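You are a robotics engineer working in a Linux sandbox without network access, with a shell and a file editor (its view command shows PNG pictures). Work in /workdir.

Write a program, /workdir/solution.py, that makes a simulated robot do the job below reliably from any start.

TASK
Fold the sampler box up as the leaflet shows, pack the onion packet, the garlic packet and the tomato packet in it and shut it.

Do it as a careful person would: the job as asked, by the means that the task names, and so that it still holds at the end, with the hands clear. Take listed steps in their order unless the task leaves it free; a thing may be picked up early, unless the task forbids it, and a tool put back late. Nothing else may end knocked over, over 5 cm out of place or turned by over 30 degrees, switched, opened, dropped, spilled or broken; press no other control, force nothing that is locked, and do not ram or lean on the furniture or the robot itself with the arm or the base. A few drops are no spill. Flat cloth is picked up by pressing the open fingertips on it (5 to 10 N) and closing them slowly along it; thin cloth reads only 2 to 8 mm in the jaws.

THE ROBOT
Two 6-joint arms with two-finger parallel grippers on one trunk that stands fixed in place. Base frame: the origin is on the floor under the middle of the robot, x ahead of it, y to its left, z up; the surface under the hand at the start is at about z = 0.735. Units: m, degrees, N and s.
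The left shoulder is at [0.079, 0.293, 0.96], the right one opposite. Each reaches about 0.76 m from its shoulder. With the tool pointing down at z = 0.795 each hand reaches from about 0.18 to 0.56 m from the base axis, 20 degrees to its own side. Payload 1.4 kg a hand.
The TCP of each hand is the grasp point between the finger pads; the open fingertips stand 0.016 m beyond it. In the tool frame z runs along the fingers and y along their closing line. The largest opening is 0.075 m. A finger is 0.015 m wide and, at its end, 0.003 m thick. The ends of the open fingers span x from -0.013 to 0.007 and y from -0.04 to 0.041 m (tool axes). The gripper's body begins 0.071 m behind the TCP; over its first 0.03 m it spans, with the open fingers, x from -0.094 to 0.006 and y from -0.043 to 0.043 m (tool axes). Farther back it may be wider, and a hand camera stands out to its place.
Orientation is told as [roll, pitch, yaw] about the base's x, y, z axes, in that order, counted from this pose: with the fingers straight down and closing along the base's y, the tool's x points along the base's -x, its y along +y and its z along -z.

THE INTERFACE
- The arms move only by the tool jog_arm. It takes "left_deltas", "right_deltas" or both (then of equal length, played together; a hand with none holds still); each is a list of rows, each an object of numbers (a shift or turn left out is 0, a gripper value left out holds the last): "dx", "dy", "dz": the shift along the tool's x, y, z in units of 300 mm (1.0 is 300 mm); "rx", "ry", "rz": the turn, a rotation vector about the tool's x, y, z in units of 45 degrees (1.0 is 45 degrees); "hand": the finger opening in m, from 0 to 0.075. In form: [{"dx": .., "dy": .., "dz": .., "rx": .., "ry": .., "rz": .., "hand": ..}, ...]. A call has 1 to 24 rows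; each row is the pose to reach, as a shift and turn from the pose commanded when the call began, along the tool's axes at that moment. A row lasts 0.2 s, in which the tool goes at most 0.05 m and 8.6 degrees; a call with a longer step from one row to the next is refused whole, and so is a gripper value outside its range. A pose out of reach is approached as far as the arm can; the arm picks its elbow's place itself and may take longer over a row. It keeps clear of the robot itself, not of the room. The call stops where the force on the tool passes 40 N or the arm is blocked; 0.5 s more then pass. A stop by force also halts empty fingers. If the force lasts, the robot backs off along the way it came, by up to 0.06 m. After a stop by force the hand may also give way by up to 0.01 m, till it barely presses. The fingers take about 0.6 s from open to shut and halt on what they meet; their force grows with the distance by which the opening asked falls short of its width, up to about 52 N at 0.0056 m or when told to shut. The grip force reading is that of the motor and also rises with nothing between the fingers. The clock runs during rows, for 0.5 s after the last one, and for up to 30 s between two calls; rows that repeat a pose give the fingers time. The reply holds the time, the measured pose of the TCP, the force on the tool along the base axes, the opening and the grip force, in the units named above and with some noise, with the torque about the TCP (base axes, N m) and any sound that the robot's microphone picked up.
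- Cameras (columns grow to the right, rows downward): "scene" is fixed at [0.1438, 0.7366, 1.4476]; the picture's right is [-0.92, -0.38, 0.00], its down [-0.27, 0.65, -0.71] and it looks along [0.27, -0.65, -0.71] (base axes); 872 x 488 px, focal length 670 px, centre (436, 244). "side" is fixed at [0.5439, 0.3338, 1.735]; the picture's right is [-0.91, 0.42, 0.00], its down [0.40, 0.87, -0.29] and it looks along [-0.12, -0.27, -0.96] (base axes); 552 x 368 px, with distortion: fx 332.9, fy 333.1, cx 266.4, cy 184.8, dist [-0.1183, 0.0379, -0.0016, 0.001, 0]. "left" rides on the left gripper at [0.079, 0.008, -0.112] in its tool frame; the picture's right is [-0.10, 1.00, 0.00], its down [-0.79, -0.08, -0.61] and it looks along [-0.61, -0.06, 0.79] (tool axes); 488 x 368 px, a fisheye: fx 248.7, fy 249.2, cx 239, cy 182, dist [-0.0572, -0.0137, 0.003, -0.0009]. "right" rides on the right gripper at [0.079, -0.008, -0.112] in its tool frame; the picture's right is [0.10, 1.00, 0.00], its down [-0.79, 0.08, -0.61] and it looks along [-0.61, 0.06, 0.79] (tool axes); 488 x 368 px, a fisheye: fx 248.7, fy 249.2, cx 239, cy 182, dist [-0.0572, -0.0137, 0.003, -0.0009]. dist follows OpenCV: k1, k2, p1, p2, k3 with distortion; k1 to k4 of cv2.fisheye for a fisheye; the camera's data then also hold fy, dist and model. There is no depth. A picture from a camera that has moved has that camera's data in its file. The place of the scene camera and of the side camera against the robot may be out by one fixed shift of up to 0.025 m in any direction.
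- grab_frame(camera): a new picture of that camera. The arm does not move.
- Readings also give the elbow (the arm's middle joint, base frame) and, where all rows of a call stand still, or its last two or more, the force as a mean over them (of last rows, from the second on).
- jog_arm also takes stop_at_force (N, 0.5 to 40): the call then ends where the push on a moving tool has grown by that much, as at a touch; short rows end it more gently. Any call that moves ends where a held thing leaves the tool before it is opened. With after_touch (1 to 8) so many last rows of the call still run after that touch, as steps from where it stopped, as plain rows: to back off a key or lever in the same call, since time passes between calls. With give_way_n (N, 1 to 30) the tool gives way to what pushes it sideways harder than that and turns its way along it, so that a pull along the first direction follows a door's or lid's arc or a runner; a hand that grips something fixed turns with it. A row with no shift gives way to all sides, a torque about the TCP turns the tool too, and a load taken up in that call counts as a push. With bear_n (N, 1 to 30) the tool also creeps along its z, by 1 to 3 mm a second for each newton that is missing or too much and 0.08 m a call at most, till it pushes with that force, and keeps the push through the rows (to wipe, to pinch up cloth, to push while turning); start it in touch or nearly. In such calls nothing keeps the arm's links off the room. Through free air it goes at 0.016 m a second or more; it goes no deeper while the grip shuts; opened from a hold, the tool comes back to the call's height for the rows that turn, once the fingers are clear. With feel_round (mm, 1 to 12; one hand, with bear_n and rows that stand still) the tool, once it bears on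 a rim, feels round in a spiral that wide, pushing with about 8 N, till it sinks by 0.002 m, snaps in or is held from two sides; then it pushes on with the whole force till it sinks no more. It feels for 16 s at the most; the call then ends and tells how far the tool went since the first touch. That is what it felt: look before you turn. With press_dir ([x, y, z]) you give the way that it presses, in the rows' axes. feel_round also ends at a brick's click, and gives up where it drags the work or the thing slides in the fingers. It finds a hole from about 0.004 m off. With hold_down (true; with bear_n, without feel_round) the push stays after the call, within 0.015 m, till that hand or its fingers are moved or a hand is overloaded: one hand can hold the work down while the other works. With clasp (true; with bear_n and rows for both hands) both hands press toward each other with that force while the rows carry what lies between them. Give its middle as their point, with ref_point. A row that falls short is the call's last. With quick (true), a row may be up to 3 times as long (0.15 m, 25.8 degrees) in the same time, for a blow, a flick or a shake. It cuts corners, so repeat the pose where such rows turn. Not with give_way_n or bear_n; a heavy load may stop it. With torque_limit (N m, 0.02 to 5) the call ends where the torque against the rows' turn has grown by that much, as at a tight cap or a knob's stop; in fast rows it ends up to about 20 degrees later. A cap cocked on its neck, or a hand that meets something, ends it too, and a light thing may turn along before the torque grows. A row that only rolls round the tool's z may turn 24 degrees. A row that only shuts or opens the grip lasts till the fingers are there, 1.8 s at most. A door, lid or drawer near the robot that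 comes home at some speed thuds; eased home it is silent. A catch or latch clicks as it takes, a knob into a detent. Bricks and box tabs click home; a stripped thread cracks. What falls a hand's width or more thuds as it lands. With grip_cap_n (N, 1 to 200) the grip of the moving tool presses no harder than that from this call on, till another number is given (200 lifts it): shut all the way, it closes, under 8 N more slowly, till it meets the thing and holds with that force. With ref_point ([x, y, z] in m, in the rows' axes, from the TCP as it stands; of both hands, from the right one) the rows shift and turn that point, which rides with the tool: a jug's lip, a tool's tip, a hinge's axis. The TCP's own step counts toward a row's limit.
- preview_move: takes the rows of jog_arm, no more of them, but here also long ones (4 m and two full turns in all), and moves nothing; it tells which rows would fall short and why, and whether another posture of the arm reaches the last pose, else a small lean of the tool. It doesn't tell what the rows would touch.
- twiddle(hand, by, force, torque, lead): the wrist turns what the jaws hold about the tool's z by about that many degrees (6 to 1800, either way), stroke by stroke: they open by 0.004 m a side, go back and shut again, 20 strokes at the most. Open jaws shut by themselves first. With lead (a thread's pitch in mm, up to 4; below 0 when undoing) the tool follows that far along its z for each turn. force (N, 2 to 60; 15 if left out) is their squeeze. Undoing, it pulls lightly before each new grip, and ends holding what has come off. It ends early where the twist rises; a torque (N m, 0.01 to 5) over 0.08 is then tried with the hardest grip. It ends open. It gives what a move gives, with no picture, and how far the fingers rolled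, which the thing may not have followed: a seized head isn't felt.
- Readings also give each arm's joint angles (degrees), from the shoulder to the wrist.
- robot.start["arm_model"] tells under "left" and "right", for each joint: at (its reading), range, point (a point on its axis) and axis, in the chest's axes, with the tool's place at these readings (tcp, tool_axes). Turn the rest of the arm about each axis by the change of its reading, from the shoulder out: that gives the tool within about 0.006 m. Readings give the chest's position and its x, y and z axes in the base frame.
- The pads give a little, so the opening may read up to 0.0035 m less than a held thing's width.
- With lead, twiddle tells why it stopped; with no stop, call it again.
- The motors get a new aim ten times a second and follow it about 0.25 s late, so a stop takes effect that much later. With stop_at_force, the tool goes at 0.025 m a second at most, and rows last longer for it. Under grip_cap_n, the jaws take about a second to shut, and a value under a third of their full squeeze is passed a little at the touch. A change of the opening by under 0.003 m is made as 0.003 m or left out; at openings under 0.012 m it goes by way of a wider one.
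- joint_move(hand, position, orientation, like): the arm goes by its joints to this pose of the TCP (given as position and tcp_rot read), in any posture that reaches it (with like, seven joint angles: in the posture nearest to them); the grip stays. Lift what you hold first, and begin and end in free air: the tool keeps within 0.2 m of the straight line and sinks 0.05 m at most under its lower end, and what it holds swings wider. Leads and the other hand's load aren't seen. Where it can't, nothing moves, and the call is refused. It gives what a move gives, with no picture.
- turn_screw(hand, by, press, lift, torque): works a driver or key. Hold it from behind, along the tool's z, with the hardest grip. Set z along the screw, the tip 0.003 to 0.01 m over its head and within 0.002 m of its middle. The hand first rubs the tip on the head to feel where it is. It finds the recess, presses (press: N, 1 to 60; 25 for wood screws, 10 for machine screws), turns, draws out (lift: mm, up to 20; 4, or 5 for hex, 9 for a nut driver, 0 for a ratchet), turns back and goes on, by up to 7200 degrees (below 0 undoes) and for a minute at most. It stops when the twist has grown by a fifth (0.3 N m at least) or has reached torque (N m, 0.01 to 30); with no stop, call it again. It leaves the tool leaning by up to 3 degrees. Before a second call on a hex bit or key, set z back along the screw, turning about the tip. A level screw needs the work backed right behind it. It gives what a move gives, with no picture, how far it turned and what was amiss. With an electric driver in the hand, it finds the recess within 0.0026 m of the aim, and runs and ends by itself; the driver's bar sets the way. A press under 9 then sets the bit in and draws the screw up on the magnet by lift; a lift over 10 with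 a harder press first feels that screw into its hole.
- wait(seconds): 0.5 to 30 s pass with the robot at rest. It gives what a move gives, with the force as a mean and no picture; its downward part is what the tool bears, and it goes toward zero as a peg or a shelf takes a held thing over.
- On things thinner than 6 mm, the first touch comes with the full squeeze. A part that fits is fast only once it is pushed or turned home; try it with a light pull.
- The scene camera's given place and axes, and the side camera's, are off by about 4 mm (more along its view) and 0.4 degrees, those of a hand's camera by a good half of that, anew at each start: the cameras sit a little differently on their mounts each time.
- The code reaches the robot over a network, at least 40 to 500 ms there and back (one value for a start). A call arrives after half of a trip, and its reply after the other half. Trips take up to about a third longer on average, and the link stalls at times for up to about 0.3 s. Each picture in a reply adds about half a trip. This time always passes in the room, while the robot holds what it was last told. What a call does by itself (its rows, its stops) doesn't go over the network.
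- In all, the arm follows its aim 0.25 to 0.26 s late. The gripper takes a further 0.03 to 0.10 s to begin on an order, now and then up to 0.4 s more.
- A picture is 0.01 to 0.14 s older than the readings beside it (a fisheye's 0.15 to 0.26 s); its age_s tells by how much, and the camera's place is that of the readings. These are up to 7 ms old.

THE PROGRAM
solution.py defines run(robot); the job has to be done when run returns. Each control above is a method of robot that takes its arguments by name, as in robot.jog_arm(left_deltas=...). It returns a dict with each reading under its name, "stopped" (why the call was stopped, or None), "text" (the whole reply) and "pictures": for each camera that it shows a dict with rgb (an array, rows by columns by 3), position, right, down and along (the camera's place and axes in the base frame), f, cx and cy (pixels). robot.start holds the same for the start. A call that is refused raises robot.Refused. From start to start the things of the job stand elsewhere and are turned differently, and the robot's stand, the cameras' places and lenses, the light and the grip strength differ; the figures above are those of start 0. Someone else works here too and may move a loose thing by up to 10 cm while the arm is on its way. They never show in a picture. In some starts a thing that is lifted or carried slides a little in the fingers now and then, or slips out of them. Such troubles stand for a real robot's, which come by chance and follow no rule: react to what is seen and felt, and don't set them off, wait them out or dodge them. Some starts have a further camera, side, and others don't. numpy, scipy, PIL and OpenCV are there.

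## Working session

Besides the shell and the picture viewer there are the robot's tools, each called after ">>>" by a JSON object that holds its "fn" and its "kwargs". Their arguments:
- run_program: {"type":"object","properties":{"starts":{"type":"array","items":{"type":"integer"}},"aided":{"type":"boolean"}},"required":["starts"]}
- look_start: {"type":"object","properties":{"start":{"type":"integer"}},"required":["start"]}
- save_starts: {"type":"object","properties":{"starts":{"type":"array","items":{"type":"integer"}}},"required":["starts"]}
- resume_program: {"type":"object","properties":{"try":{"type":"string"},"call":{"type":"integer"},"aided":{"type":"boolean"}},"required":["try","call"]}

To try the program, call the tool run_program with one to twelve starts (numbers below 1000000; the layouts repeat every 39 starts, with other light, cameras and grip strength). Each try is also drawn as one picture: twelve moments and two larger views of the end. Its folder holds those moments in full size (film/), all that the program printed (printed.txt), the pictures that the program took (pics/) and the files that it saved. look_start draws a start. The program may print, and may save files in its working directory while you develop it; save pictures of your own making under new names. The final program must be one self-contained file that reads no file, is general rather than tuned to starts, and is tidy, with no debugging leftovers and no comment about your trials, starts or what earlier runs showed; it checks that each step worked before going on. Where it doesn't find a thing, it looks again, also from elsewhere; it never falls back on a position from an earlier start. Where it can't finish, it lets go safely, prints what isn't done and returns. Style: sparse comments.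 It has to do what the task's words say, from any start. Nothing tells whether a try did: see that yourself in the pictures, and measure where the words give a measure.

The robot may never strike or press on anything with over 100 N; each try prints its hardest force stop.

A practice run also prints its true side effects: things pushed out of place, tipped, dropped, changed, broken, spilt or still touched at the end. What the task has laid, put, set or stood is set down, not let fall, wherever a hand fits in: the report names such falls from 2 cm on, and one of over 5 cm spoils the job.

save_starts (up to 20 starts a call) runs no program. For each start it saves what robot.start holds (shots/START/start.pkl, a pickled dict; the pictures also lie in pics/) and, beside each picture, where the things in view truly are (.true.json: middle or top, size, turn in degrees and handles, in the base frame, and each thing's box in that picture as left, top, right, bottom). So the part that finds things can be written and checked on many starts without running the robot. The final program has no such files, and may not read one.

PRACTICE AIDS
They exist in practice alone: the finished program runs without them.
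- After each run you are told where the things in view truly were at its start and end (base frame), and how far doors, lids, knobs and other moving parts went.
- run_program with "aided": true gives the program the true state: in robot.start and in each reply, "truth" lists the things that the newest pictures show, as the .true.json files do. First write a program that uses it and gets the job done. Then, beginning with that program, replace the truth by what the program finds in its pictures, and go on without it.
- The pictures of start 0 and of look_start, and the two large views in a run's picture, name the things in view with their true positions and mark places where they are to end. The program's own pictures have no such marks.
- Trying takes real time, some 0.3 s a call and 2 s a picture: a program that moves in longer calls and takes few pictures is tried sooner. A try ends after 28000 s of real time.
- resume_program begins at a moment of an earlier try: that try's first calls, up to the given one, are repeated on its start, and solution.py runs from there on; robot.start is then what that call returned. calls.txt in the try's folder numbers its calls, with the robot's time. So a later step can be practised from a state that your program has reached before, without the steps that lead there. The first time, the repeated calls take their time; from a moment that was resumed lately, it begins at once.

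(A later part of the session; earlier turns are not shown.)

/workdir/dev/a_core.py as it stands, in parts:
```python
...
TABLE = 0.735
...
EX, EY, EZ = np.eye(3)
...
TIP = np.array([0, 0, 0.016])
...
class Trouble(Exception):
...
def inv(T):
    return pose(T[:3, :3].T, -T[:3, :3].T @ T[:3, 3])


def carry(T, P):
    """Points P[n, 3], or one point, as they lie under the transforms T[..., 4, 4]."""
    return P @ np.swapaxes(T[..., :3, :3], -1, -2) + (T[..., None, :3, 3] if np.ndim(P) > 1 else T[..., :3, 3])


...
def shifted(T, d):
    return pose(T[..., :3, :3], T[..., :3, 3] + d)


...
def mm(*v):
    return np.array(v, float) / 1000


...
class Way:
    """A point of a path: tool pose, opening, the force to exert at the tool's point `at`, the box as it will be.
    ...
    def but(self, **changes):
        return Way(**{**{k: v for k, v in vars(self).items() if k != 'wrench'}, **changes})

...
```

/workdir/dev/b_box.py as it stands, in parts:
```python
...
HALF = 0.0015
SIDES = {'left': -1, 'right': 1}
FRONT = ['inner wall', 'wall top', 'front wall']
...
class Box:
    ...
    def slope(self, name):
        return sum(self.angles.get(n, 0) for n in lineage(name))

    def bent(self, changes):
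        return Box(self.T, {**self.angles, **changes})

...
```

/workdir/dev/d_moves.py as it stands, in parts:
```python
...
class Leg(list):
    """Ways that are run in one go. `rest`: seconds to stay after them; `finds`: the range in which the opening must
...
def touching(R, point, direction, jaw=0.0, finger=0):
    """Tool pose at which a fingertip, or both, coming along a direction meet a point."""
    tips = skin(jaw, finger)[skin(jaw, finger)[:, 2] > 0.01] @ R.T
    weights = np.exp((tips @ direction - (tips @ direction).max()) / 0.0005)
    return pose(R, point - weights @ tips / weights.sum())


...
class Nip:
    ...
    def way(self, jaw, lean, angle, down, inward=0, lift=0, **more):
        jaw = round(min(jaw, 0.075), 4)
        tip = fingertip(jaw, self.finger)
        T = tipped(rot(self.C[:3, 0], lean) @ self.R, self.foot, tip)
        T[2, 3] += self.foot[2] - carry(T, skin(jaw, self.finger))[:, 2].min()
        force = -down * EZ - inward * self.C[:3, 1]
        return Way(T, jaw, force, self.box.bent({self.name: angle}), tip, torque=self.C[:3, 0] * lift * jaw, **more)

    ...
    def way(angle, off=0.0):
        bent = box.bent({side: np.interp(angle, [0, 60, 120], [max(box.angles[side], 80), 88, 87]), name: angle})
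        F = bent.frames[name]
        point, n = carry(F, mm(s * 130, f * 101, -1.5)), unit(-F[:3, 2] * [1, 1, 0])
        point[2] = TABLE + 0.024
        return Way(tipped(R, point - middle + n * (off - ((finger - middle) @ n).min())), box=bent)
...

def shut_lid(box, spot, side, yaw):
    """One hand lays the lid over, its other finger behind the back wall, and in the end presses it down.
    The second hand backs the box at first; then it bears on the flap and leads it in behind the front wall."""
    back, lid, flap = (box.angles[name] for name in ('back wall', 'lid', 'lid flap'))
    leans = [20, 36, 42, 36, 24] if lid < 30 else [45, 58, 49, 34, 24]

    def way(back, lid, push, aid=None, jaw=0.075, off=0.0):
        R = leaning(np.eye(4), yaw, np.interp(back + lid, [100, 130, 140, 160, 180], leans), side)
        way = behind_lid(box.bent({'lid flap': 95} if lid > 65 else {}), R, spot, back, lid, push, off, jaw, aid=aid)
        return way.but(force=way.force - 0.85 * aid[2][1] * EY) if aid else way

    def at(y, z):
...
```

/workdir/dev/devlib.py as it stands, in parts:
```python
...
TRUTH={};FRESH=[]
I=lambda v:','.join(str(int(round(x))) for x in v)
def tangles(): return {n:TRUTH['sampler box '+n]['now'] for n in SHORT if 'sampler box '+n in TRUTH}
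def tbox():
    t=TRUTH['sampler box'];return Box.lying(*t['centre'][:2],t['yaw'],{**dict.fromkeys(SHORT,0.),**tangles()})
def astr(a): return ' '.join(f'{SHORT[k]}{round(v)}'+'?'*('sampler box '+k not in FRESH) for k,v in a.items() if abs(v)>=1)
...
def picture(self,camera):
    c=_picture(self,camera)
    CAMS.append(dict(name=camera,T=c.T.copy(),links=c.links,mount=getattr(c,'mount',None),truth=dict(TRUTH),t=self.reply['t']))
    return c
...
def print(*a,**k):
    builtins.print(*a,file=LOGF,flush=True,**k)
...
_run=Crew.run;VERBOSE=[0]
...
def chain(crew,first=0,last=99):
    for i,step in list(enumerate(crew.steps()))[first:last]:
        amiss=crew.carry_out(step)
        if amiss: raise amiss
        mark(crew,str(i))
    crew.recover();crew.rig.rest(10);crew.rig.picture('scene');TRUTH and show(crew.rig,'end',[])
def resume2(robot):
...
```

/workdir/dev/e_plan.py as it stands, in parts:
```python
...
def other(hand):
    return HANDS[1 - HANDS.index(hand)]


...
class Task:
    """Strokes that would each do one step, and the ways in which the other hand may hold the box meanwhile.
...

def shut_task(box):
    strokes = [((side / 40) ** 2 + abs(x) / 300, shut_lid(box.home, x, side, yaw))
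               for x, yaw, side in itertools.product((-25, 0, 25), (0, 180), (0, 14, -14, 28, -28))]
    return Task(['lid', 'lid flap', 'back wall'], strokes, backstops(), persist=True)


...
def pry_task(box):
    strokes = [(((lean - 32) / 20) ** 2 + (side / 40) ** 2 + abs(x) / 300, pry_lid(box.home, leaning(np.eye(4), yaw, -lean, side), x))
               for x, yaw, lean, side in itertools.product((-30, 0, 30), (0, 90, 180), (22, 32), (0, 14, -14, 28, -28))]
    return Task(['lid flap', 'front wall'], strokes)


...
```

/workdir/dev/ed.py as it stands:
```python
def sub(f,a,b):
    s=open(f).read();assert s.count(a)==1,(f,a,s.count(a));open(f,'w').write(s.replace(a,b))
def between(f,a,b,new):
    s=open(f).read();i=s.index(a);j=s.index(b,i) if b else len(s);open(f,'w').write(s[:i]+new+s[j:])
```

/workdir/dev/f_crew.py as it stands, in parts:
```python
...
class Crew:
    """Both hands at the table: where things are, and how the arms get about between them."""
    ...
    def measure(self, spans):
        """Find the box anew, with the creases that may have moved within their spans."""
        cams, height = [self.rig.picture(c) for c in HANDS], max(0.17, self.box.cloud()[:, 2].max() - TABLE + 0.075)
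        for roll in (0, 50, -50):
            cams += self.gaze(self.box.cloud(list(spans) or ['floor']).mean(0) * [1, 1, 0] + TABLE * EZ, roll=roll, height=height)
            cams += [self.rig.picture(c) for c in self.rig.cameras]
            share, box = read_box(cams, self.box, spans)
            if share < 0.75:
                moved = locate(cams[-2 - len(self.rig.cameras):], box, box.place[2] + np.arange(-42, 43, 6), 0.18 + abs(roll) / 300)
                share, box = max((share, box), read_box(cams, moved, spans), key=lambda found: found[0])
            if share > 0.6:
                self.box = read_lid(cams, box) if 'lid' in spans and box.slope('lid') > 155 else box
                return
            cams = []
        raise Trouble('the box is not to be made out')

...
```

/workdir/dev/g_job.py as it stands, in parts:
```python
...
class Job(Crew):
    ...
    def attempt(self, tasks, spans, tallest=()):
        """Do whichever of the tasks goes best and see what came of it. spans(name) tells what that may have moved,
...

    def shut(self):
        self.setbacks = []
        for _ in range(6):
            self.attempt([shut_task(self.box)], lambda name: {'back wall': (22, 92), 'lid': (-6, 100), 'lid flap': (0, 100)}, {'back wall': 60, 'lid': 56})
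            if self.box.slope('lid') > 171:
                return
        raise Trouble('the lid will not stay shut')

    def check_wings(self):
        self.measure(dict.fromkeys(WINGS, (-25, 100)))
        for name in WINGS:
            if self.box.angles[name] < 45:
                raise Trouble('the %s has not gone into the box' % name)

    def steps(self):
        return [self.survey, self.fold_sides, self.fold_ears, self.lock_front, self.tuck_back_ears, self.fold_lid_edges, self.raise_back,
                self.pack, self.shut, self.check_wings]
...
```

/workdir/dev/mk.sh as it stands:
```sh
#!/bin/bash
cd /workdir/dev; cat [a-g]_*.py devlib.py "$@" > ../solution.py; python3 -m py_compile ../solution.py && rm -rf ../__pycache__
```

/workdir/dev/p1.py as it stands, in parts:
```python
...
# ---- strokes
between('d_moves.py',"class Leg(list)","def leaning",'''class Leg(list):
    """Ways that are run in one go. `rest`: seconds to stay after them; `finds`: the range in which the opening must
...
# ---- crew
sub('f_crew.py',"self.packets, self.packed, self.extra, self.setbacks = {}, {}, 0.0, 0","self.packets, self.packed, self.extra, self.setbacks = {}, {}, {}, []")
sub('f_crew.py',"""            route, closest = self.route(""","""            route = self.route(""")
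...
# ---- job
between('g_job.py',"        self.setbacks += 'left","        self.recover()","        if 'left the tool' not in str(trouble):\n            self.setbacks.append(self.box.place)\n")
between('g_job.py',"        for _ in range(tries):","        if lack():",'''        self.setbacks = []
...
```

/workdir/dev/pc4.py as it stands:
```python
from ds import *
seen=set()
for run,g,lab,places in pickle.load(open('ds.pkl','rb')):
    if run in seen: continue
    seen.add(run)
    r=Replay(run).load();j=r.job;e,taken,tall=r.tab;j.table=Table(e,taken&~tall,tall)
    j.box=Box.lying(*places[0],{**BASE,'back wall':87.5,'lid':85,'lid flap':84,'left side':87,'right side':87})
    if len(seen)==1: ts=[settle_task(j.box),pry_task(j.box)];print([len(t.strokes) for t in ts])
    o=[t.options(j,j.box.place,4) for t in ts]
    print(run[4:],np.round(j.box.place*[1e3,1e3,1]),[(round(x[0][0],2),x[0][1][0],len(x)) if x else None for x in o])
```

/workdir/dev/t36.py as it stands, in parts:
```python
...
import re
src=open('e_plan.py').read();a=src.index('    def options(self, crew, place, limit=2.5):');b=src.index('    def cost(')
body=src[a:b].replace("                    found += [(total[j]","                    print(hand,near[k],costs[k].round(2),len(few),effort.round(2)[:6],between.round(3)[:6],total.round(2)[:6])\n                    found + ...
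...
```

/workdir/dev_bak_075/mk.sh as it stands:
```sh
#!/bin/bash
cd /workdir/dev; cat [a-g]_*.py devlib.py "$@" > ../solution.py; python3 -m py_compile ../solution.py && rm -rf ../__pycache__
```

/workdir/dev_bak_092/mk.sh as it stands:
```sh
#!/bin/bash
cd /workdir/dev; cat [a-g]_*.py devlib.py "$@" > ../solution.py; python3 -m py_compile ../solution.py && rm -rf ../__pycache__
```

```bash
cd /workdir/dev && python3 - <<'E'
from ed import sub,between
sub('e_plan.py','''               for x, yaw, lean, side in itertools.product((-30, 0, 30), (0, 90, 180), (22, 32), (0, 14, -14, 28, -28))]''',
'''               for x, yaw, lean, side in itertools.product((-50, 0, 50), range(0, 360, 45), (16, 24, 32), (0, 14, -14, 28, -28))]''')
sub('e_plan.py','''def shut_task(box):
    strokes = [((side / 40) ** 2 + abs(x) / 300, shut_lid(box.home, x, side, yaw))''','''def shut_task(box, rise):
    strokes = [((side / 40) ** 2 + abs(x) / 300, shut_lid(box.home, x, side, yaw, rise))''')
sub('d_moves.py','''def shut_lid(box, spot, side, yaw):
    """One hand lays the lid over, its other finger behind the back wall, and in the end presses it down.
''','''def shut_lid(box, spot, side, yaw, rise):
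    """One hand, `rise` mm higher than reckoned, lays the lid over, its other finger behind the back wall, and presses it down.
''')
sub('d_moves.py','''        return way.but(force=way.force - 0.85 * aid[2][1] * EY) if aid else way
''','''        return way.but(T=shifted(way.T, mm(0, 0, rise)), force=way.force - (0.85 * aid[2][1] * EY if aid else 0))
''')
between('g_job.py','    def shut(self):','    def check_wings','''    def shut(self):
        """A lid that stays ajar is pressed down; if that does not help, it is opened and shut anew."""
        def work(task):
            self.attempt([task], lambda name: {'back wall': (22, 92), 'lid': (-6, 100), 'lid flap': (0, 100)}, {'back wall': 60, 'lid': 56})
        self.setbacks = []
        for rise in (0, 0, 5, -5, 0, 9):
            if self.box.slope('lid') <= LID_DOWN:
                work(shut_task(self.box, rise))
            for remedy in (settle_task, pry_task):
                if LID_DOWN < self.box.slope('lid') < LID_SHUT:
                    work(remedy(self.box))
            if self.box.slope('lid') >= LID_SHUT:
                return
        raise Trouble('the lid will not stay shut')

''')
sub('f_crew.py',"box.slope('lid') > 155","box.slope('lid') > LID_DOWN")
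sub('b_box.py','''SIDES = {''','''LID_DOWN, LID_SHUT = 155, 178
SIDES = {''')
E
python3 pc4.py | grep -c None; cat > y1.py <<'E'
def main(robot):
    crew=resume2(robot);VERBOSE[0]=1
    chain(crew,8)
E
./mk.sh y1.py st.py; sed -n '1190,1196p' ../runs/098_start8231/calls.txt | cut -c1-200; sed -n '1283,1289p' ../runs/098_start30327/calls.txt | cut -c1-200
```

```text
1
1190 1975.0 s grab_frame
1191 1975.6 s preview_move
1192 1981.3 s jog_arm
1193 1982.7 s jog_arm
1194 1983.0 s grab_frame
1195 1983.5 s grab_frame
1196 1984.0 s grab_frame
1283 2003.8 s grab_frame
1284 2004.1 s grab_frame
1285 2004.5 s preview_move
1286 2008.6 s jog_arm
1287 2008.8 s grab_frame
1288 2009.0 s grab_frame
1289 2009.3 s grab_frame
```

>>> {"fn": "resume_program", "kwargs": {"try": "098_start8231", "call": 1193, "aided": true}}

```text
start 8231: the program ran to its end; ended at 2052 s after 46 calls; force stops 0; side effects: none; picture: runs/103_start8231/film.png
truly, at the start (base frame, m): sampler box middle [0.478, 0.22, 0.736], turned -34.0 degrees; onion packet middle [0.33, -0.139, 0.751], turned -74.0 degrees; sampler box inside top [0.479, 0.222, 0.738], turned -34.0 degrees; garlic packet middle [0.359, -0.222, 0.751], turned -71.0 degrees; tomato packet middle [0.388, -0.305, 0.751], turned -68.0 degrees; packet tray middle [0.359, -0.222, 0.74], turned -161.0 degrees; sampler box inner wall middle [0.397, 0.099, 0.736], turned to 0.0 degrees (shut 90.0, open 0.0); sampler box left front ear middle [0.325, 0.208, 0.736], turned to -0.0 degrees (shut 90.0, open 0.0); sampler box wall top middle [0.411, 0.121, 0.736], turned to -0.0 degrees (shut 90.0, open 0.0); sampler box front wall middle [0.426, 0.143, 0.736], turned to -0.0 degrees (shut 90.0, open 0.0); sampler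 box left side middle [0.378, 0.287, 0.736], turned to 0.0 degrees (shut 90.0, open 0.0); sampler box right front ear middle [0.525, 0.075, 0.736], turned to -0.0 degrees (shut 90.0, open 0.0); sampler box right side middle [0.578, 0.153, 0.736], turned to 0.0 degrees (shut 90.0, open 0.0); sampler box left back ear middle [0.429, 0.363, 0.736], turned to 0.0 degrees (shut 90.0, open 0.0); sampler box back wall middle [0.529, 0.297, 0.736], turned to -0.0 degrees (shut 90.0, open 0.0); sampler box right back ear middle [0.629, 0.23, 0.736], turned to 0.0 degrees (shut 90.0, open 0.0)
truly, at the end (base frame, m): sampler box middle [0.315, 0.139, 0.736], turned -18.0 degrees; sampler box inside top [0.316, 0.141, 0.738], turned -18.0 degrees; sampler box back wall middle [0.336, 0.206, 0.76], turned to 87.5 degrees (shut 90.0, open 0.0); packet tray middle [0.359, -0.222, 0.74], turned -161.0 degrees; sampler box lid middle [0.317, 0.146, 0.78], turned to 95.4 degrees (shut 90.0, open 0.0); sampler box left lid wing middle [0.231, 0.172, 0.762], turned to 95.5 degrees (shut 90.0, open 0.0); sampler box left side middle [0.223, 0.169, 0.76], turned to 89.7 degrees (shut 90.0, open 0.0); sampler box wall top middle [0.295, 0.077, 0.784], turned to 90.4 degrees (shut 90.0, open 0.0); sampler box right side middle [0.407, 0.11, 0.76], turned to 89.7 degrees (shut 90.0, open 0.0); sampler box inner wall middle [0.296, 0.08, 0.76], turned to 88.7 degrees (shut 90.0, open 0.0); sampler box front wall middle [0.294, 0.073, 0.76], turned to 89.4 degrees (shut 90.0, open 0.0)
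truly, parts that move: sampler box inner wall turns from 90 (shut) to 0 (open) degrees: 0 at the start, -4.4 to 110.1 on the way, 88.7 at the end; sampler box left front ear turns from 90 (shut) to 0 (open) degrees: -0 at the start, -20.1 to 123.8 on the way, 89.6 at the end; sampler box wall top turns from 90 (shut) to 0 (open) degrees: -0 at the start, -0.4 to 110.1 on the way, 90.4 at the end; sampler box front wall turns from 90 (shut) to 0 (open) degrees: -0 at the start, -1 to 91.6 on the way, 89.4 at the end; sampler box left side turns from 90 (shut) to 0 (open) degrees: 0 at the start, 0 to 145.5 on the way, 89.7 at the end; sampler box right front ear turns from 90 (shut) to 0 (open) degrees: -0 at the start, -26.9 to 124.2 on the way, 89.6 at the end; sampler box right side turns from 90 (shut) to 0 (open) degrees: 0 at the start, 0 to 147.9 on the way, 89.7 at the end; sampler box left back ear turns from 90 (shut) to 0 (open) degrees: 0 at the start, -20.4 to 153.4 on the way, 89.5 at the end
```

```bash
cd /workdir && cat runs/103_start8231/log.txt
```

```text
098_start8231
  =  | off: RF90/0 RW90/0 | 315,139,-18 err 1,1,0 tilt 0 cpu 0.6
> lid left z 0,-31,-95 x -100,0,0 hold None err 1,1,0 t 1998.4 cpu 0.3
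   jaw 0.0/0.0 g44 e 0,-1,0 F -2,0,4 x 0 lag 13 L95 P85
   jaw 0.0/0.0 g45 e 0,0,-2 F 0,-1,12 x 0 lag 26 L95 P84
   jaw 0.0/0.0 g44 e 1,-1,0 F 0,1,-3 x 0 lag 11 L95 P84
  = B88/88 L95/95 P84/84 | off: RF90/0 RW90/0 | 315,139,-18 err 2,2,0 tilt 0 cpu 8.2
mark 8 t 2018.2
  = LW85/96 RW68/0 | off: RF90/0 | 315,139,-18 err 5,0,0 tilt 0 cpu 2.2
mark 9 t 2031.5
! None LS90 RS90 LB90? RB89? LF90? F89 T90 I89 B88 L95 LW96 P84? t 2031.5
end LS90 RS90 LB90? RB89? LF90? F89 T90 I89 B88 L95 LW96 P84? | 315,139,736,-18,0
```

>>> {"fn": "resume_program", "kwargs": {"try": "098_start30327", "call": 1286, "aided": true}}

```text
start 30327: the program ran to its end; ended at 2391 s after 245 calls; force stops 0; side effects: none; picture: runs/104_start30327/film.png
truly, at the start (base frame, m): sampler box middle [0.38, 0.166, 0.736], turned -109.0 degrees; onion packet middle [0.49, -0.259, 0.751], turned 44.0 degrees; sampler box inside top [0.381, 0.165, 0.738], turned -109.0 degrees; garlic packet middle [0.55, -0.194, 0.751], turned 47.0 degrees; tomato packet middle [0.609, -0.129, 0.751], turned 50.0 degrees; sampler box right side middle [0.34, 0.052, 0.736], turned to 0.0 degrees (shut 90.0, open 0.0); sampler box right front ear middle [0.25, 0.084, 0.736], turned to -0.0 degrees (shut 90.0, open 0.0); sampler box front wall middle [0.292, 0.197, 0.736], turned to -0.0 degrees (shut 90.0, open 0.0); sampler box wall top middle [0.267, 0.206, 0.736], turned to -0.0 degrees (shut 90.0, open 0.0); sampler box right back ear middle [0.427, 0.022, 0.736], turned to 0.0 degrees (shut 90.0, open 0.0); sampler box inner wall middle [0.242, 0.214, 0.736], turned to -0.0 degrees (shut 90.0, open 0.0); sampler box back wall middle [0.467, 0.135, 0.736], turned to -0.0 degrees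 (shut 90.0, open 0.0); sampler box left side middle [0.42, 0.279, 0.736], turned to 0.0 degrees (shut 90.0, open 0.0); sampler box left front ear middle [0.33, 0.31, 0.736], turned to -0.0 degrees (shut 90.0, open 0.0); sampler box right lid wing middle [0.516, 0.001, 0.736], turned to 0.0 degrees (shut 90.0, open 0.0); sampler box lid middle [0.55, 0.106, 0.736], turned to -0.0 degrees (shut 90.0, open 0.0)
truly, at the end (base frame, m): sampler box middle [0.392, 0.12, 0.736], turned 21.0 degrees; sampler box inside top [0.391, 0.122, 0.738], turned 21.0 degrees; sampler box back wall middle [0.367, 0.186, 0.76], turned to 87.2 degrees (shut 90.0, open 0.0); sampler box lid middle [0.389, 0.127, 0.785], turned to 91.4 degrees (shut 90.0, open 0.0); sampler box left lid wing middle [0.306, 0.092, 0.767], turned to 94.2 degrees (shut 90.0, open 0.0); sampler box left side middle [0.301, 0.086, 0.76], turned to 89.6 degrees (shut 90.0, open 0.0); sampler box right side middle [0.482, 0.154, 0.76], turned to 89.6 degrees (shut 90.0, open 0.0); sampler box wall top middle [0.415, 0.058, 0.784], turned to 89.3 degrees (shut 90.0, open 0.0); sampler box lid flap middle [0.418, 0.049, 0.789], turned to -7.2 degrees (shut 90.0, open 0.0); sampler box front wall middle [0.416, 0.055, 0.76], turned to 89.4 degrees (shut 90.0, open 0.0); packet tray middle [0.55, -0.194, 0.74], turned -43.0 degrees
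truly, parts that move: sampler box right side turns from 90 (shut) to 0 (open) degrees: 0 at the start, 0 to 89.7 on the way, 89.6 at the end; sampler box right front ear turns from 90 (shut) to 0 (open) degrees: -0 at the start, -0 to -0 on the way, -0 at the end; sampler box front wall turns from 90 (shut) to 0 (open) degrees: -0 at the start, -0 to 90.5 on the way, 89.4 at the end; sampler box wall top turns from 90 (shut) to 0 (open) degrees: -0 at the start, -0 to 90.2 on the way, 89.3 at the end; sampler box right back ear turns from 90 (shut) to 0 (open) degrees: 0 at the start, 0 to 133.1 on the way, 89.3 at the end; sampler box inner wall turns from 90 (shut) to 0 (open) degrees: -0 at the start, -0 to 89.9 on the way, 89.8 at the end; sampler box back wall turns from 90 (shut) to 0 (open) degrees: -0 at the start, -0 to 90.6 on the way, 87.2 at the end; sampler box left side turns from 90 (shut) to 0 (open) degrees: 0 at the start, 0 to 89.7 on the way, 89.6 at the end
```

```bash
cd /workdir && cut -c1-170 runs/104_start30327/log.txt
```

```text
098_start30327
  =  | off: LF90/0 RF90/0 | 415,52,21 err 13,0,0 tilt 0 cpu 0.6
> lid left z 0,-31,-95 x -100,0,0 hold None err 14,-3,0 t 2021.1 cpu 0.3
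   jaw 0.0/0.0 g32 e -1,-2,27 F -1,4,16 x 0 lag 48 
   jaw 0.0/0.0 g33 e -2,-1,25 F 0,4,22 x 0 lag 76 
   jaw 0.0/0.0 g33 e -1,1,-3 F 0,1,-3 x 0 lag 17 LW97
  = B88/86 L82/83 P84/62 | off: LF90/0 RF90/0 | 415,52,21 err 12,1,0 tilt 0 cpu 9.0
> lid flap right z 0,53,-85 x 0,-85,-53 hold None err 14,-2,0 t 2053.3 cpu 0.3
   jaw 0.0/0.0 g22 e 1,-1,1 F 0,1,2 x 0 lag 12 
   jaw 0.0/0.0 g22 e 0,-2,-6 F -2,-1,-4 x 0 lag 19 
   jaw 0.0/0.0 g22 e 0,-1,-6 F -3,1,-3 x 0 lag 11 
  = B88/86 L82/83 P84/62 | off: LF90/0 RF90/0 | 413,55,21 err 10,6,0 tilt 0 cpu 8.8
> lid left z 0,-31,-95 x -100,0,0 hold None err 10,-5,0 t 2083.4 cpu 0.2
   jaw 0.0/0.0 g44 e 0,0,25 F -1,5,16 x 0 lag 48 
   jaw 0.0/0.0 g44 e 0,1,23 F -1,6,23 x 0 lag 75 LW100
   jaw 0.0/0.0 g45 e 1,0,-4 F 0,1,-3 x 0 lag 17 LW100 P60
  = B88/86 L82/83 P84/60 | off: LF90/0 RF90/0 | 414,53,21 err 12,1,0 tilt 0 cpu 8.9
> lid flap right z 0,53,-85 x 0,-85,-53 hold None err 15,-2,0 t 2116.2 cpu 0.3
   jaw 0.0/0.0 g19 e 1,-1,1 F 1,0,1 x 0 lag 13 
   jaw 0.0/0.0 g19 e -1,0,-4 F -1,-1,-4 x 0 lag 17 
   jaw 0.0/0.0 g19 e -1,-1,-2 F 0,1,-1 x 0 lag 11 
  = B88/86 L82/82 P84/61 | off: RF90/0 | 413,58,21 err 9,6,0 tilt 0 cpu 8.9
> lid left z 0,-31,-95 x -100,0,0 hold None err 8,-6,0 t 2146.5 cpu 0.3
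   jaw 0.0/0.0 g39 e 1,-2,8 F -2,4,9 x 0 lag 32 L91 LW95 P5
   jaw 0.0/0.0 g39 e 1,-2,1 F 0,1,13 x 0 lag 56 L94 LW95 P-48
   jaw 0.0/0.0 g40 e 0,0,-3 F 0,0,-4 x 0 lag 16 L91 LW95 P-7
  = B88/87 L90/91 P84/-7 | off: RF90/0 | 413,58,21 err 13,0,0 tilt 0 cpu 7.8
> lid flap right z 0,53,-85 x 0,-85,-53 hold None err 15,-3,0 t 2177.3 cpu 0.2
   jaw 0.0/0.0 g0 e 0,-1,1 F 0,0,3 x 0 lag 12 
   jaw 0.0/0.0 g1 e 0,-2,-5 F 0,-1,-5 x 0 lag 18 L89
   jaw 0.0/0.0 g0 e 0,-1,-5 F -3,1,-2 x 0 lag 15 L89
  = B88/87 L88/89 P84/-6 | off: RF90/0 | 406,78,21 err 13,-2,0 tilt 0 cpu 7.2
  share 0.62 2 421,72,21 406,78,21
> lid left z 0,-31,-95 x -100,0,0 hold None err 15,-6,0 t 2205.7 cpu 0.2
   jaw 0.0/0.0 g39 e -2,1,6 F -1,2,8 x 0 lag 28 L92 P-18
   jaw 0.0/0.0 g39 e -2,2,-1 F 0,2,14 x 0 lag 49 L95 P-59
   jaw 0.0/0.0 g39 e 0,-1,-3 F -1,0,-4 x 0 lag 17 L91
  = B88/87 L90/91 P84/-7 | off: RF90/0 | 406,78,21 err 13,0,0 tilt 0 cpu 8.3
> lid flap right z 0,53,-85 x 0,-85,-53 hold None err 13,-3,0 t 2237.1 cpu 0.2
   jaw 0.0/0.0 g0 e 0,0,-1 F 0,1,3 x 0 lag 11 
   jaw 0.0/0.0 g0 e -1,-1,-4 F 0,0,-3 x 0 lag 18 
   jaw 0.0/0.0 g0 e -1,1,-5 F 6,0,-3 x 0 lag 13 
  = B88/87 L90/90 P84/-5 | off: RF90/0 | 397,98,21 err 13,-2,-1 tilt 0 cpu 8.3
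  share 0.64 2 411,91,20 397,98,21
> lid left z 0,-31,-95 x -100,0,0 hold None err 14,-7,-1 t 2266.8 cpu 0.2
   jaw 0.0/0.0 g42 e -2,1,5 F 1,2,10 x 0 lag 26 P-21
   jaw 0.0/0.0 g42 e -2,2,-1 F 0,2,13 x 0 lag 46 L95 P-60
   jaw 0.0/0.0 g42 e -1,0,-2 F 1,1,-3 x 0 lag 16 
  = B88/87 L90/91 P84/-7 | off: RF90/0 | 397,98,21 err 13,0,0 tilt 0 cpu 7.8
  share 0.55 2 420,74,20 397,98,21
  share 0.68 6 415,87,21 397,98,21
  share 0.68 6 415,87,21 397,98,21
  =  | off: RF90/0 P84/-7 | 397,98,21 err 18,-11,0 tilt 0 cpu 1.0
  share 0.69 2 411,94,20 397,98,21
> lid flap right z 0,53,-85 x 0,-85,-53 hold None err 14,-4,-1 t 2314.6 cpu 1.5
   jaw 0.0/0.0 g0 e -1,-1,1 F 1,0,2 x 0 lag 13 
   jaw 0.0/0.0 g0 e -2,1,-4 F 0,-1,-3 x 0 lag 18 L89
   jaw 0.0/0.0 g0 e -2,-2,-6 F 9,3,0 x 0 lag 11 L89
  = B88/87 L88/89 P84/-6 | off: RF90/0 | 392,120,21 err 13,-1,0 tilt 0 cpu 7.5
  share 0.64 2 405,119,21 392,120,21
> lid left z 0,-31,-95 x -100,0,0 hold None err 13,-1,0 t 2343.5 cpu 0.2
   jaw 0.0/0.0 g40 e -1,1,5 F -1,2,9 x 0 lag 24 L92 P-16
   jaw 0.0/0.0 g39 e -1,2,-1 F -1,1,13 x 0 lag 43 L95 P-56
   jaw 0.0/0.0 g40 e -1,0,-1 F -1,0,-3 x 0 lag 15 L91
  = B88/87 L92/91 P84/-7 | off: RF90/0 | 392,120,21 err 13,1,0 tilt 0 cpu 8.3
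mark 8 t 2360.7
  = LW76/94 RW85/95 | off: RF90/0 P84/-7 | 392,120,21 err 14,1,-1 tilt 0 cpu 2.2
mark 9 t 2372.9
! None LS90 RS90 LB89? RB89? LF90? F89 T89? I90? B87 L91 LW94 RW95? P-7 t 2372.9
end LS90 RS90 LB89? RB89? LF90? F89 T89 I90? B87 L91 LW94 RW95? P-7 | 392,120,736,21,0
```

View /workdir/runs/104_start30327/film.png

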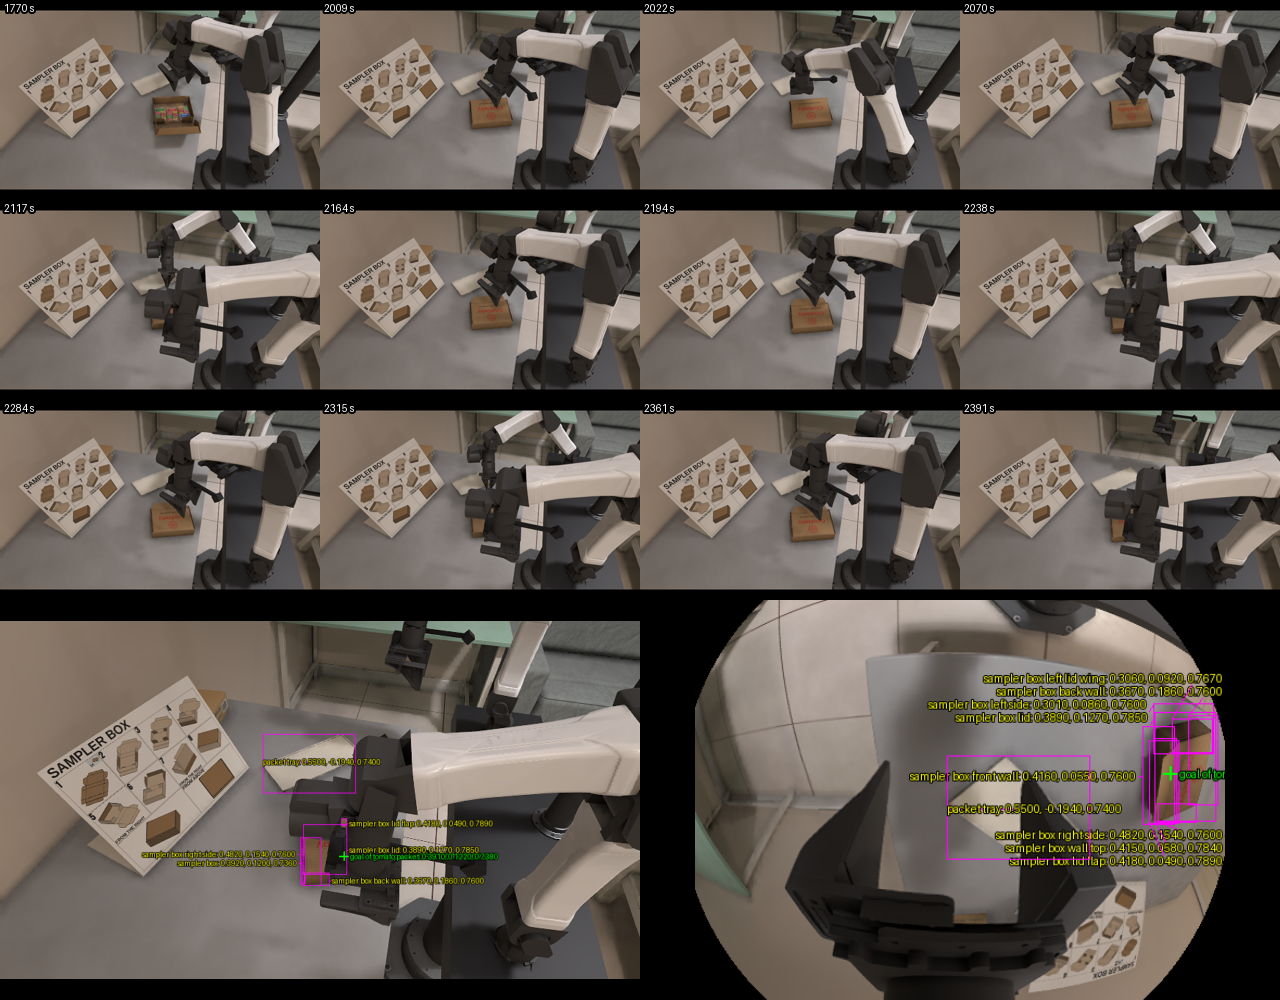

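```bash
cd /workdir/dev && cat > y2.py <<'E'
def pry_lid(box, R, spot):
    def way(y, z, lid):
        return Way(touching(R, mm(spot, y, z) + TABLE * EZ, EY), box=box.bent({'lid': lid, 'lid flap': 50}))
    return [Leg([way(-102, 60, 85)], speed=0.1), Leg([way(-102, 22, 85)]), *(Leg([way(-69, z, 85-max(z-30,0)*.45)], speed=0.03) for z in (22,30,36,42,48,54,62,70,80,90,100)),
            Leg([way(-85, 95, 56), way(-104, 95, 56)])]
def run_leg2(crew,hand,leg,path,persist):
    _run(crew,hand,leg,path,persist);crew.rig.picture(other(hand))
    t=tbox();a=crew.arms[hand];b=TRUTH['sampler box']
    print('  tip',I(carry(inv(crew.box.T)@a.tool,TIP)*1e3),'F',I(a.force@crew.box.T[:3,:3]),'box',I((np.array(b['centre'])-crew.t0)@crew.box.T[:3,:3]*1e3),b['tilt'],astr({k:v for k,v in tangles().items() if k in('back wall','lid','lid flap','left back ear','right back ear','left lid wing','right lid wing')}))
Crew.run=run_leg2
def main(robot):
    crew=resume2(robot);crew.t0=np.array(TRUTH['sampler box']['centre'])
    crew.attempt([pry_task(crew.box)],lambda n:{'back wall': (22, 92), 'lid': (-6, 100), 'lid flap': (0, 100)},{'back wall': 60, 'lid': 56})
E
./mk.sh y2.py st.py
```

```text
(no output)
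```

>>> {"fn": "resume_program", "kwargs": {"try": "098_start30327", "call": 1286, "aided": true}}

```text
start 30327: the program ran to its end; ended at 2031 s after 25 calls; force stops 0; side effects: none; picture: runs/105_start30327/film.png
truly, at the start (base frame, m): sampler box middle [0.38, 0.166, 0.736], turned -109.0 degrees; onion packet middle [0.49, -0.259, 0.751], turned 44.0 degrees; sampler box inside top [0.381, 0.165, 0.738], turned -109.0 degrees; garlic packet middle [0.55, -0.194, 0.751], turned 47.0 degrees; tomato packet middle [0.609, -0.129, 0.751], turned 50.0 degrees; sampler box right side middle [0.34, 0.052, 0.736], turned to 0.0 degrees (shut 90.0, open 0.0); sampler box right front ear middle [0.25, 0.084, 0.736], turned to -0.0 degrees (shut 90.0, open 0.0); sampler box front wall middle [0.292, 0.197, 0.736], turned to -0.0 degrees (shut 90.0, open 0.0); sampler box wall top middle [0.267, 0.206, 0.736], turned to -0.0 degrees (shut 90.0, open 0.0); sampler box right back ear middle [0.427, 0.022, 0.736], turned to 0.0 degrees (shut 90.0, open 0.0); sampler box inner wall middle [0.242, 0.214, 0.736], turned to -0.0 degrees (shut 90.0, open 0.0); sampler box back wall middle [0.467, 0.135, 0.736], turned to -0.0 degrees (shut 90.0, open 0.0); sampler box left side middle [0.42, 0.279, 0.736], turned to 0.0 degrees (shut 90.0, open 0.0); sampler box left front ear middle [0.33, 0.31, 0.736], turned to -0.0 degrees (shut 90.0, open 0.0); sampler box right lid wing middle [0.516, 0.001, 0.736], turned to 0.0 degrees (shut 90.0, open 0.0); sampler box lid middle [0.55, 0.106, 0.736], turned to -0.0 degrees (shut 90.0, open 0.0)
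truly, at the end (base frame, m): sampler box middle [0.415, 0.052, 0.736], turned 21.0 degrees; onion packet middle [0.357, 0.017, 0.748], turned 22.0 degrees; sampler box lid middle [0.412, 0.061, 0.796], turned to 82.3 degrees (shut 90.0, open 0.0); sampler box lid flap middle [0.439, -0.009, 0.794], turned to 62.7 degrees (shut 90.0, open 0.0); sampler box left lid wing middle [0.33, 0.022, 0.779], turned to 94.9 degrees (shut 90.0, open 0.0); sampler box back wall middle [0.389, 0.118, 0.76], turned to 86.3 degrees (shut 90.0, open 0.0); sampler box wall top middle [0.439, -0.009, 0.784], turned to 89.3 degrees (shut 90.0, open 0.0); sampler box right lid wing middle [0.498, 0.088, 0.78], turned to 96.8 degrees (shut 90.0, open 0.0); sampler box left side middle [0.325, 0.017, 0.76], turned to 89.2 degrees (shut 90.0, open 0.0); sampler box front wall middle [0.44, -0.012, 0.76], turned to 89.4 degrees (shut 90.0, open 0.0); sampler box right side middle [0.505, 0.087, 0.76], turned to 89.2 degrees (shut 90.0, open 0.0); packet tray middle [0.55, -0.194, 0.74], turned -43.0 degrees
truly, parts that move: sampler box right side turns from 90 (shut) to 0 (open) degrees: 0 at the start, 0 to 89.2 on the way, 89.2 at the end; sampler box right front ear turns from 90 (shut) to 0 (open) degrees: -0 at the start, -0 to -0 on the way, -0 at the end; sampler box front wall turns from 90 (shut) to 0 (open) degrees: -0 at the start, -0 to 89.4 on the way, 89.4 at the end; sampler box wall top turns from 90 (shut) to 0 (open) degrees: -0 at the start, -0 to 89.3 on the way, 89.3 at the end; sampler box right back ear turns from 90 (shut) to 0 (open) degrees: 0 at the start, 0 to 0 on the way, 0 at the end; sampler box inner wall turns from 90 (shut) to 0 (open) degrees: -0 at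 the start, -0 to -0 on the way, -0 at the end; sampler box back wall turns from 90 (shut) to 0 (open) degrees: -0 at the start, -0 to 86.3 on the way, 86.3 at the end; sampler box left side turns from 90 (shut) to 0 (open) degrees: 0 at the start, 0 to 89.2 on the way, 89.2 at the end
```

```bash
cd /workdir && cut -c1-170 runs/105_start30327/log.txt
```

```text
098_start30327
  =  | off: RB90/0 LF90/0 RF90/0 I90/0 | 415,52,21 err 14,0,0 tilt 0 cpu 0.7
! no way to get at the lid flap LS89 RS89 LB89? F89 T89? B86 L82 LW95 RW97 P63 t 2015.5
  = B88/86 L82/82 P84/63 | off: RB90/0 LF90/0 RF90/0 I90/0 | 415,52,21 err 9,9,0 tilt 0 cpu 9.4
```

```bash
cd /workdir/dev && python3 - <<'E'
from ed import sub
sub('e_plan.py',"Task(['lid flap', 'front wall'], strokes)","Task(['lid flap', 'lid', *FRONT], strokes)")
E
./mk.sh y2.py st.py
```

```text
(no output)
```

>>> {"fn": "resume_program", "kwargs": {"try": "098_start30327", "call": 1286, "aided": true}}

```text
start 30327: the program ran to its end; ended at 2055 s after 56 calls; force stops 0; side effects: none; picture: runs/106_start30327/film.png
truly, at the start (base frame, m): sampler box middle [0.38, 0.166, 0.736], turned -109.0 degrees; onion packet middle [0.49, -0.259, 0.751], turned 44.0 degrees; sampler box inside top [0.381, 0.165, 0.738], turned -109.0 degrees; garlic packet middle [0.55, -0.194, 0.751], turned 47.0 degrees; tomato packet middle [0.609, -0.129, 0.751], turned 50.0 degrees; sampler box right side middle [0.34, 0.052, 0.736], turned to 0.0 degrees (shut 90.0, open 0.0); sampler box right front ear middle [0.25, 0.084, 0.736], turned to -0.0 degrees (shut 90.0, open 0.0); sampler box front wall middle [0.292, 0.197, 0.736], turned to -0.0 degrees (shut 90.0, open 0.0); sampler box wall top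 middle [0.267, 0.206, 0.736], turned to -0.0 degrees (shut 90.0, open 0.0); sampler box right back ear middle [0.427, 0.022, 0.736], turned to 0.0 degrees (shut 90.0, open 0.0); sampler box inner wall middle [0.242, 0.214, 0.736], turned to -0.0 degrees (shut 90.0, open 0.0); sampler box back wall middle [0.467, 0.135, 0.736], turned to -0.0 degrees (shut 90.0, open 0.0); sampler box left side middle [0.42, 0.279, 0.736], turned to 0.0 degrees (shut 90.0, open 0.0); sampler box left front ear middle [0.33, 0.31, 0.736], turned to -0.0 degrees (shut 90.0, open 0.0); sampler box right lid wing middle [0.516, 0.001, 0.736], turned to 0.0 degrees (shut 90.0, open 0.0); sampler box lid middle [0.55, 0.106, 0.736], turned to -0.0 degrees (shut 90.0, open 0.0)
truly, at the end (base frame, m): sampler box middle [0.413, 0.059, 0.736], turned 21.0 degrees; onion packet middle [0.355, 0.023, 0.748], turned 22.0 degrees; sampler box lid middle [0.41, 0.068, 0.797], turned to 81.9 degrees (shut 90.0, open 0.0); sampler box back wall middle [0.387, 0.125, 0.76], turned to 86.2 degrees (shut 90.0, open 0.0); sampler box left lid wing middle [0.328, 0.029, 0.78], turned to 94.9 degrees (shut 90.0, open 0.0); sampler box lid flap middle [0.437, -0.001, 0.795], turned to 63.6 degrees (shut 90.0, open 0.0); sampler box left side middle [0.323, 0.024, 0.76], turned to 89.2 degrees (shut 90.0, open 0.0); sampler box right side middle [0.503, 0.095, 0.76], turned to 89.2 degrees (shut 90.0, open 0.0); sampler box front wall middle [0.438, -0.005, 0.76], turned to 89.4 degrees (shut 90.0, open 0.0); packet tray middle [0.55, -0.194, 0.74], turned -43.0 degrees
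truly, parts that move: sampler box right side turns from 90 (shut) to 0 (open) degrees: 0 at the start, 0 to 89.2 on the way, 89.2 at the end; sampler box right front ear turns from 90 (shut) to 0 (open) degrees: -0 at the start, -0 to -0 on the way, -0 at the end; sampler box front wall turns from 90 (shut) to 0 (open) degrees: -0 at the start, -0 to 89.4 on the way, 89.4 at the end; sampler box wall top turns from 90 (shut) to 0 (open) degrees: -0 at the start, -0 to 89.3 on the way, 89.3 at the end; sampler box right back ear turns from 90 (shut) to 0 (open) degrees: 0 at the start, 0 to 0 on the way, 0 at the end; sampler box inner wall turns from 90 (shut) to 0 (open) degrees: -0 at the start, -0 to -0 on the way, -0 at the end; sampler box back wall turns from 90 (shut) to 0 (open) degrees: -0 at the start, -0 to 86.3 on the way, 86.2 at the end; sampler box left side turns from 90 (shut) to 0 (open) degrees: 0 at the start, 0 to 89.2 on the way, 89.2 at the end
```

```bash
cd /workdir && cut -c1-170 runs/106_start30327/log.txt
```

```text
098_start30327
  =  | off: RB90/0 LF90/0 RF90/0 I90/0 | 415,52,21 err 13,0,0 tilt 0 cpu 0.7
> lid flap right z 0,53,-85 x 0,-85,-53 hold None err 13,-3,0 t 2024.4 cpu 0.3
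  tip 1,-109,13 F 0,1,3 box 0,0,0 0 LB89? B86 L82 LW95 RW97 P63
  tip -3,-77,10 F -6,-2,1 box 1,7,0 0 LB89? B86 L82 LW95? RW97 P64
  tip -1,-75,18 F 0,-1,-3 box 1,7,0 0 LB89? B86 L82 LW95? RW97 P64
  tip -1,-75,24 F -1,-1,-3 box 1,7,0 0 LB89? B86 L82 LW95? RW97 P64
  tip -2,-75,30 F 0,-1,-4 box 1,7,0 0 LB89? B86 L82 LW95? RW97 P64
  tip -1,-75,36 F -2,-1,-4 box 1,7,0 0 LB89? B86 L82 LW95? RW97 P64
  tip -1,-74,41 F 0,-1,-3 box 1,7,0 0 LB89? B86 L82 LW95? RW97 P64
  tip -1,-74,49 F 0,-1,-4 box 1,7,0 0 LB89? B86 L82 LW95? RW97 P64
  tip -1,-74,56 F 0,-1,-3 box 1,7,0 0 LB89? B86 L82 LW95? RW97 P64
  tip -1,-74,68 F -1,1,-3 box 1,7,0 0 LB89? B86 L82 LW95? RW97 P64
  tip -1,-75,77 F -1,-1,-4 box 1,7,0 0 LB89? B86 L82 LW95? RW97 P64
  tip 0,-74,86 F -1,-1,-3 box 1,7,0 0 LB89? B86 L82 LW95? RW97 P64
  tip -4,-110,78 F -6,1,-1 box 1,7,0 0 LB89? B86 L82 LW95? RW97 P64
  = B88/86 L82/82 P84/64 | off: RB90/0 RF90/0 I90/0 | 413,59,21 err 9,7,0 tilt 0 cpu 9.8
```

```bash
cd /workdir/dev && python3 - <<'E'
from ed import sub
sub('e_plan.py',"itertools.product((-50, 0, 50), range(0, 360, 45), (16, 24, 32), (0, 14, -14, 28, -28))","itertools.product((-50, 0, 50), range(0, 181, 45), (22, 32), (0, 14, -14, 28, -28))")
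E
python3 pc4.py | cut -d')' -f3- | tr '\n' ' '; ./mk.sh y2.py st.py
```

```text
[72, 150] , (np.float64(0.0), 'r', 12)] , (np.float64(0.12), 'r', 6)] , (np.float64(0.17), 'r', 9)] , (np.float64(0.32), 'r', 6)] , (np.float64(0.12), 'r', 6)] , (np.float64(0.14), 'r', 12)] , (np.float64(0.0), 'r', 12)] , None] , (np.float64(0.0), 'r', 12)] , (np.float64(0.0), 'r', 12)] , (np.float64(0.0), 'r', 12)] , (np.float64(0.0), 'r', 12)] , (np.float64(0.38), 'r', 6)] , (np.float64(0.12), 'r', 6)] , (np.float64(0.0), 'r', 12)] , (np.float64(0.0), 'r', 12)] , (np.float64(0.0), 'r', 12)] , (np.float64(0.0), 'r', 12)] , (np.float64(0.0), 'l', 6)] , (np.float64(0.0), 'r', 12)] , (np.float64(0.0), 'r', 6)] , (np.float64(0.17), 'r', 6)] , (np.float64(0.66), 'r', 5)] , (np.float64(0.0), 'l', 7)] , (np.float64(0.17), 'r', 12)] , (np.float64(0.12), 'r', 12)] , (np.float64(0.0), 'r', 7)] , (np.float64(0.12), 'r', 6)] , (np.float64(0.17), 'r', 8)] , (np.float64(0.29), 'r', 6)] , (np.float64(0.0), 'r', 6)] , (np.float64(0.0), 'r', 6)] , (np.float64(0.0), 'r', 12)] , (np.float64(0.0), 'r', 6)] , (np.float64(0.17), 'r', 12)] , (np.float64(0.0), 'r', 12)] 
```

>>> {"fn": "resume_program", "kwargs": {"try": "098_start30327", "call": 1286, "aided": true}}

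```text
start 30327: the program ran to its end; ended at 2052 s after 56 calls; force stops 0; side effects: none; picture: runs/107_start30327/film.png
truly, at the start (base frame, m): sampler box middle [0.38, 0.166, 0.736], turned -109.0 degrees; onion packet middle [0.49, -0.259, 0.751], turned 44.0 degrees; sampler box inside top [0.381, 0.165, 0.738], turned -109.0 degrees; garlic packet middle [0.55, -0.194, 0.751], turned 47.0 degrees; tomato packet middle [0.609, -0.129, 0.751], turned 50.0 degrees; sampler box right side middle [0.34, 0.052, 0.736], turned to 0.0 degrees (shut 90.0, open 0.0); sampler box right front ear middle [0.25, 0.084, 0.736], turned to -0.0 degrees (shut 90.0, open 0.0); sampler box front wall middle [0.292, 0.197, 0.736], turned to -0.0 degrees (shut 90.0, open 0.0); sampler box wall top middle [0.267, 0.206, 0.736], turned to -0.0 degrees (shut 90.0, open 0.0); sampler box right back ear middle [0.427, 0.022, 0.736], turned to 0.0 degrees (shut 90.0, open 0.0); sampler box inner wall middle [0.242, 0.214, 0.736], turned to -0.0 degrees (shut 90.0, open 0.0); sampler box back wall middle [0.467, 0.135, 0.736], turned to -0.0 degrees (shut 90.0, open 0.0); sampler box left side middle [0.42, 0.279, 0.736], turned to 0.0 degrees (shut 90.0, open 0.0); sampler box left front ear middle [0.33, 0.31, 0.736], turned to -0.0 degrees (shut 90.0, open 0.0); sampler box right lid wing middle [0.516, 0.001, 0.736], turned to 0.0 degrees (shut 90.0, open 0.0); sampler box lid middle [0.55, 0.106, 0.736], turned to -0.0 degrees (shut 90.0, open 0.0)
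truly, at the end (base frame, m): sampler box middle [0.415, 0.053, 0.736], turned 21.0 degrees; onion packet middle [0.357, 0.017, 0.748], turned 22.0 degrees; garlic packet middle [0.48, 0.061, 0.748], turned -156.0 degrees; sampler box lid middle [0.409, 0.069, 0.813], turned to 68.3 degrees (shut 90.0, open 0.0); sampler box lid flap middle [0.435, 0.002, 0.832], turned to 62.7 degrees (shut 90.0, open 0.0); sampler box left lid wing middle [0.328, 0.026, 0.799], turned to 94.9 degrees (shut 90.0, open 0.0); sampler box back wall middle [0.389, 0.119, 0.76], turned to 83.8 degrees (shut 90.0, open 0.0); sampler box right lid wing middle [0.496, 0.092, 0.799], turned to 96.7 degrees (shut 90.0, open 0.0); sampler box left side middle [0.325, 0.017, 0.76], turned to 89.1 degrees (shut 90.0, open 0.0); sampler box wall top middle [0.439, -0.009, 0.784], turned to 89.3 degrees (shut 90.0, open 0.0); sampler box right side middle [0.505, 0.088, 0.76], turned to 89.1 degrees (shut 90.0, open 0.0); sampler box front wall middle [0.44, -0.012, 0.76], turned to 89.4 degrees (shut 90.0, open 0.0); packet tray middle [0.55, -0.194, 0.74], turned -43.0 degrees
truly, parts that move: sampler box right side turns from 90 (shut) to 0 (open) degrees: 0 at the start, 0 to 89.2 on the way, 89.1 at the end; sampler box right front ear turns from 90 (shut) to 0 (open) degrees: -0 at the start, -0 to -0 on the way, -0 at the end; sampler box front wall turns from 90 (shut) to 0 (open) degrees: -0 at the start, -0 to 89.4 on the way, 89.4 at the end; sampler box wall top turns from 90 (shut) to 0 (open) degrees: -0 at the start, -0 to 89.3 on the way, 89.3 at the end; sampler box right back ear turns from 90 (shut) to 0 (open) degrees: 0 at the start, 0 to 0 on the way, 0 at the end; sampler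 box inner wall turns from 90 (shut) to 0 (open) degrees: -0 at the start, -0 to -0 on the way, -0 at the end; sampler box back wall turns from 90 (shut) to 0 (open) degrees: -0 at the start, -0 to 86.3 on the way, 83.8 at the end; sampler box left side turns from 90 (shut) to 0 (open) degrees: 0 at the start, 0 to 89.2 on the way, 89.1 at the end
```

```bash
cd /workdir && cut -c1-170 runs/107_start30327/log.txt
```

```text
098_start30327
  =  | off: RB90/0 LF90/0 RF90/0 I90/0 | 415,52,21 err 13,0,0 tilt 0 cpu 0.7
  share 0.74 2 430,51,21 415,52,21
> lid flap right z 21,52,-83 x -98,11,-18 hold None err 15,-1,0 t 2022.4 cpu 0.3
  tip 5,-105,18 F -1,1,3 box 0,0,0 0 LB89 B86 L82 LW95 RW97 P63
  tip 5,-72,18 F 6,0,-1 box 0,0,0 0 LB89 B86 L82 LW95 RW97 P63
  tip 3,-72,23 F 0,0,-3 box 0,0,0 0 LB89 B86 L82 LW95 RW97 P63
  tip 3,-72,29 F -2,0,-4 box 0,0,0 0 LB89 B86 L81 LW95 RW97 P63
  tip 3,-72,34 F -1,-1,-4 box 0,0,0 0 LB89 B86 L79 LW95 RW97 P63
  tip 3,-72,42 F -2,-1,-4 box 0,0,0 0 LB89 B86 L77 LW95 RW97 P63
  tip 3,-72,46 F 0,-1,-3 box 0,0,0 0 LB89 B85 L76 LW95 RW97 P63
  tip 4,-72,54 F -1,-1,-4 box 0,1,0 0 LB89 B85 L74 LW95 RW97 P63
  tip 4,-72,62 F 0,0,-5 box 0,1,0 0 LB89 B85 L72 LW95 RW97 P63
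  tip 5,-72,72 F -1,-1,-4 box 0,1,0 0 LB89 B84 L70 LW95 RW97 P63
  tip 4,-72,82 F -1,0,-3 box 0,1,0 0 LB89 B84 L68 LW95 RW97 P63
  tip 5,-72,93 F -2,-1,-4 box 0,1,0 0 LB89 B84 L68 LW95 RW97 P63
  tip 6,-108,92 F -9,1,-2 box 0,1,0 0 LB89 B84 L68 LW95 RW97 P63
  = B83/84 L69/68 P64/63 | off: RB90/0 LF90/0 RF90/0 I90/0 | 415,53,21 err 15,0,0 tilt 0 cpu 8.1
```

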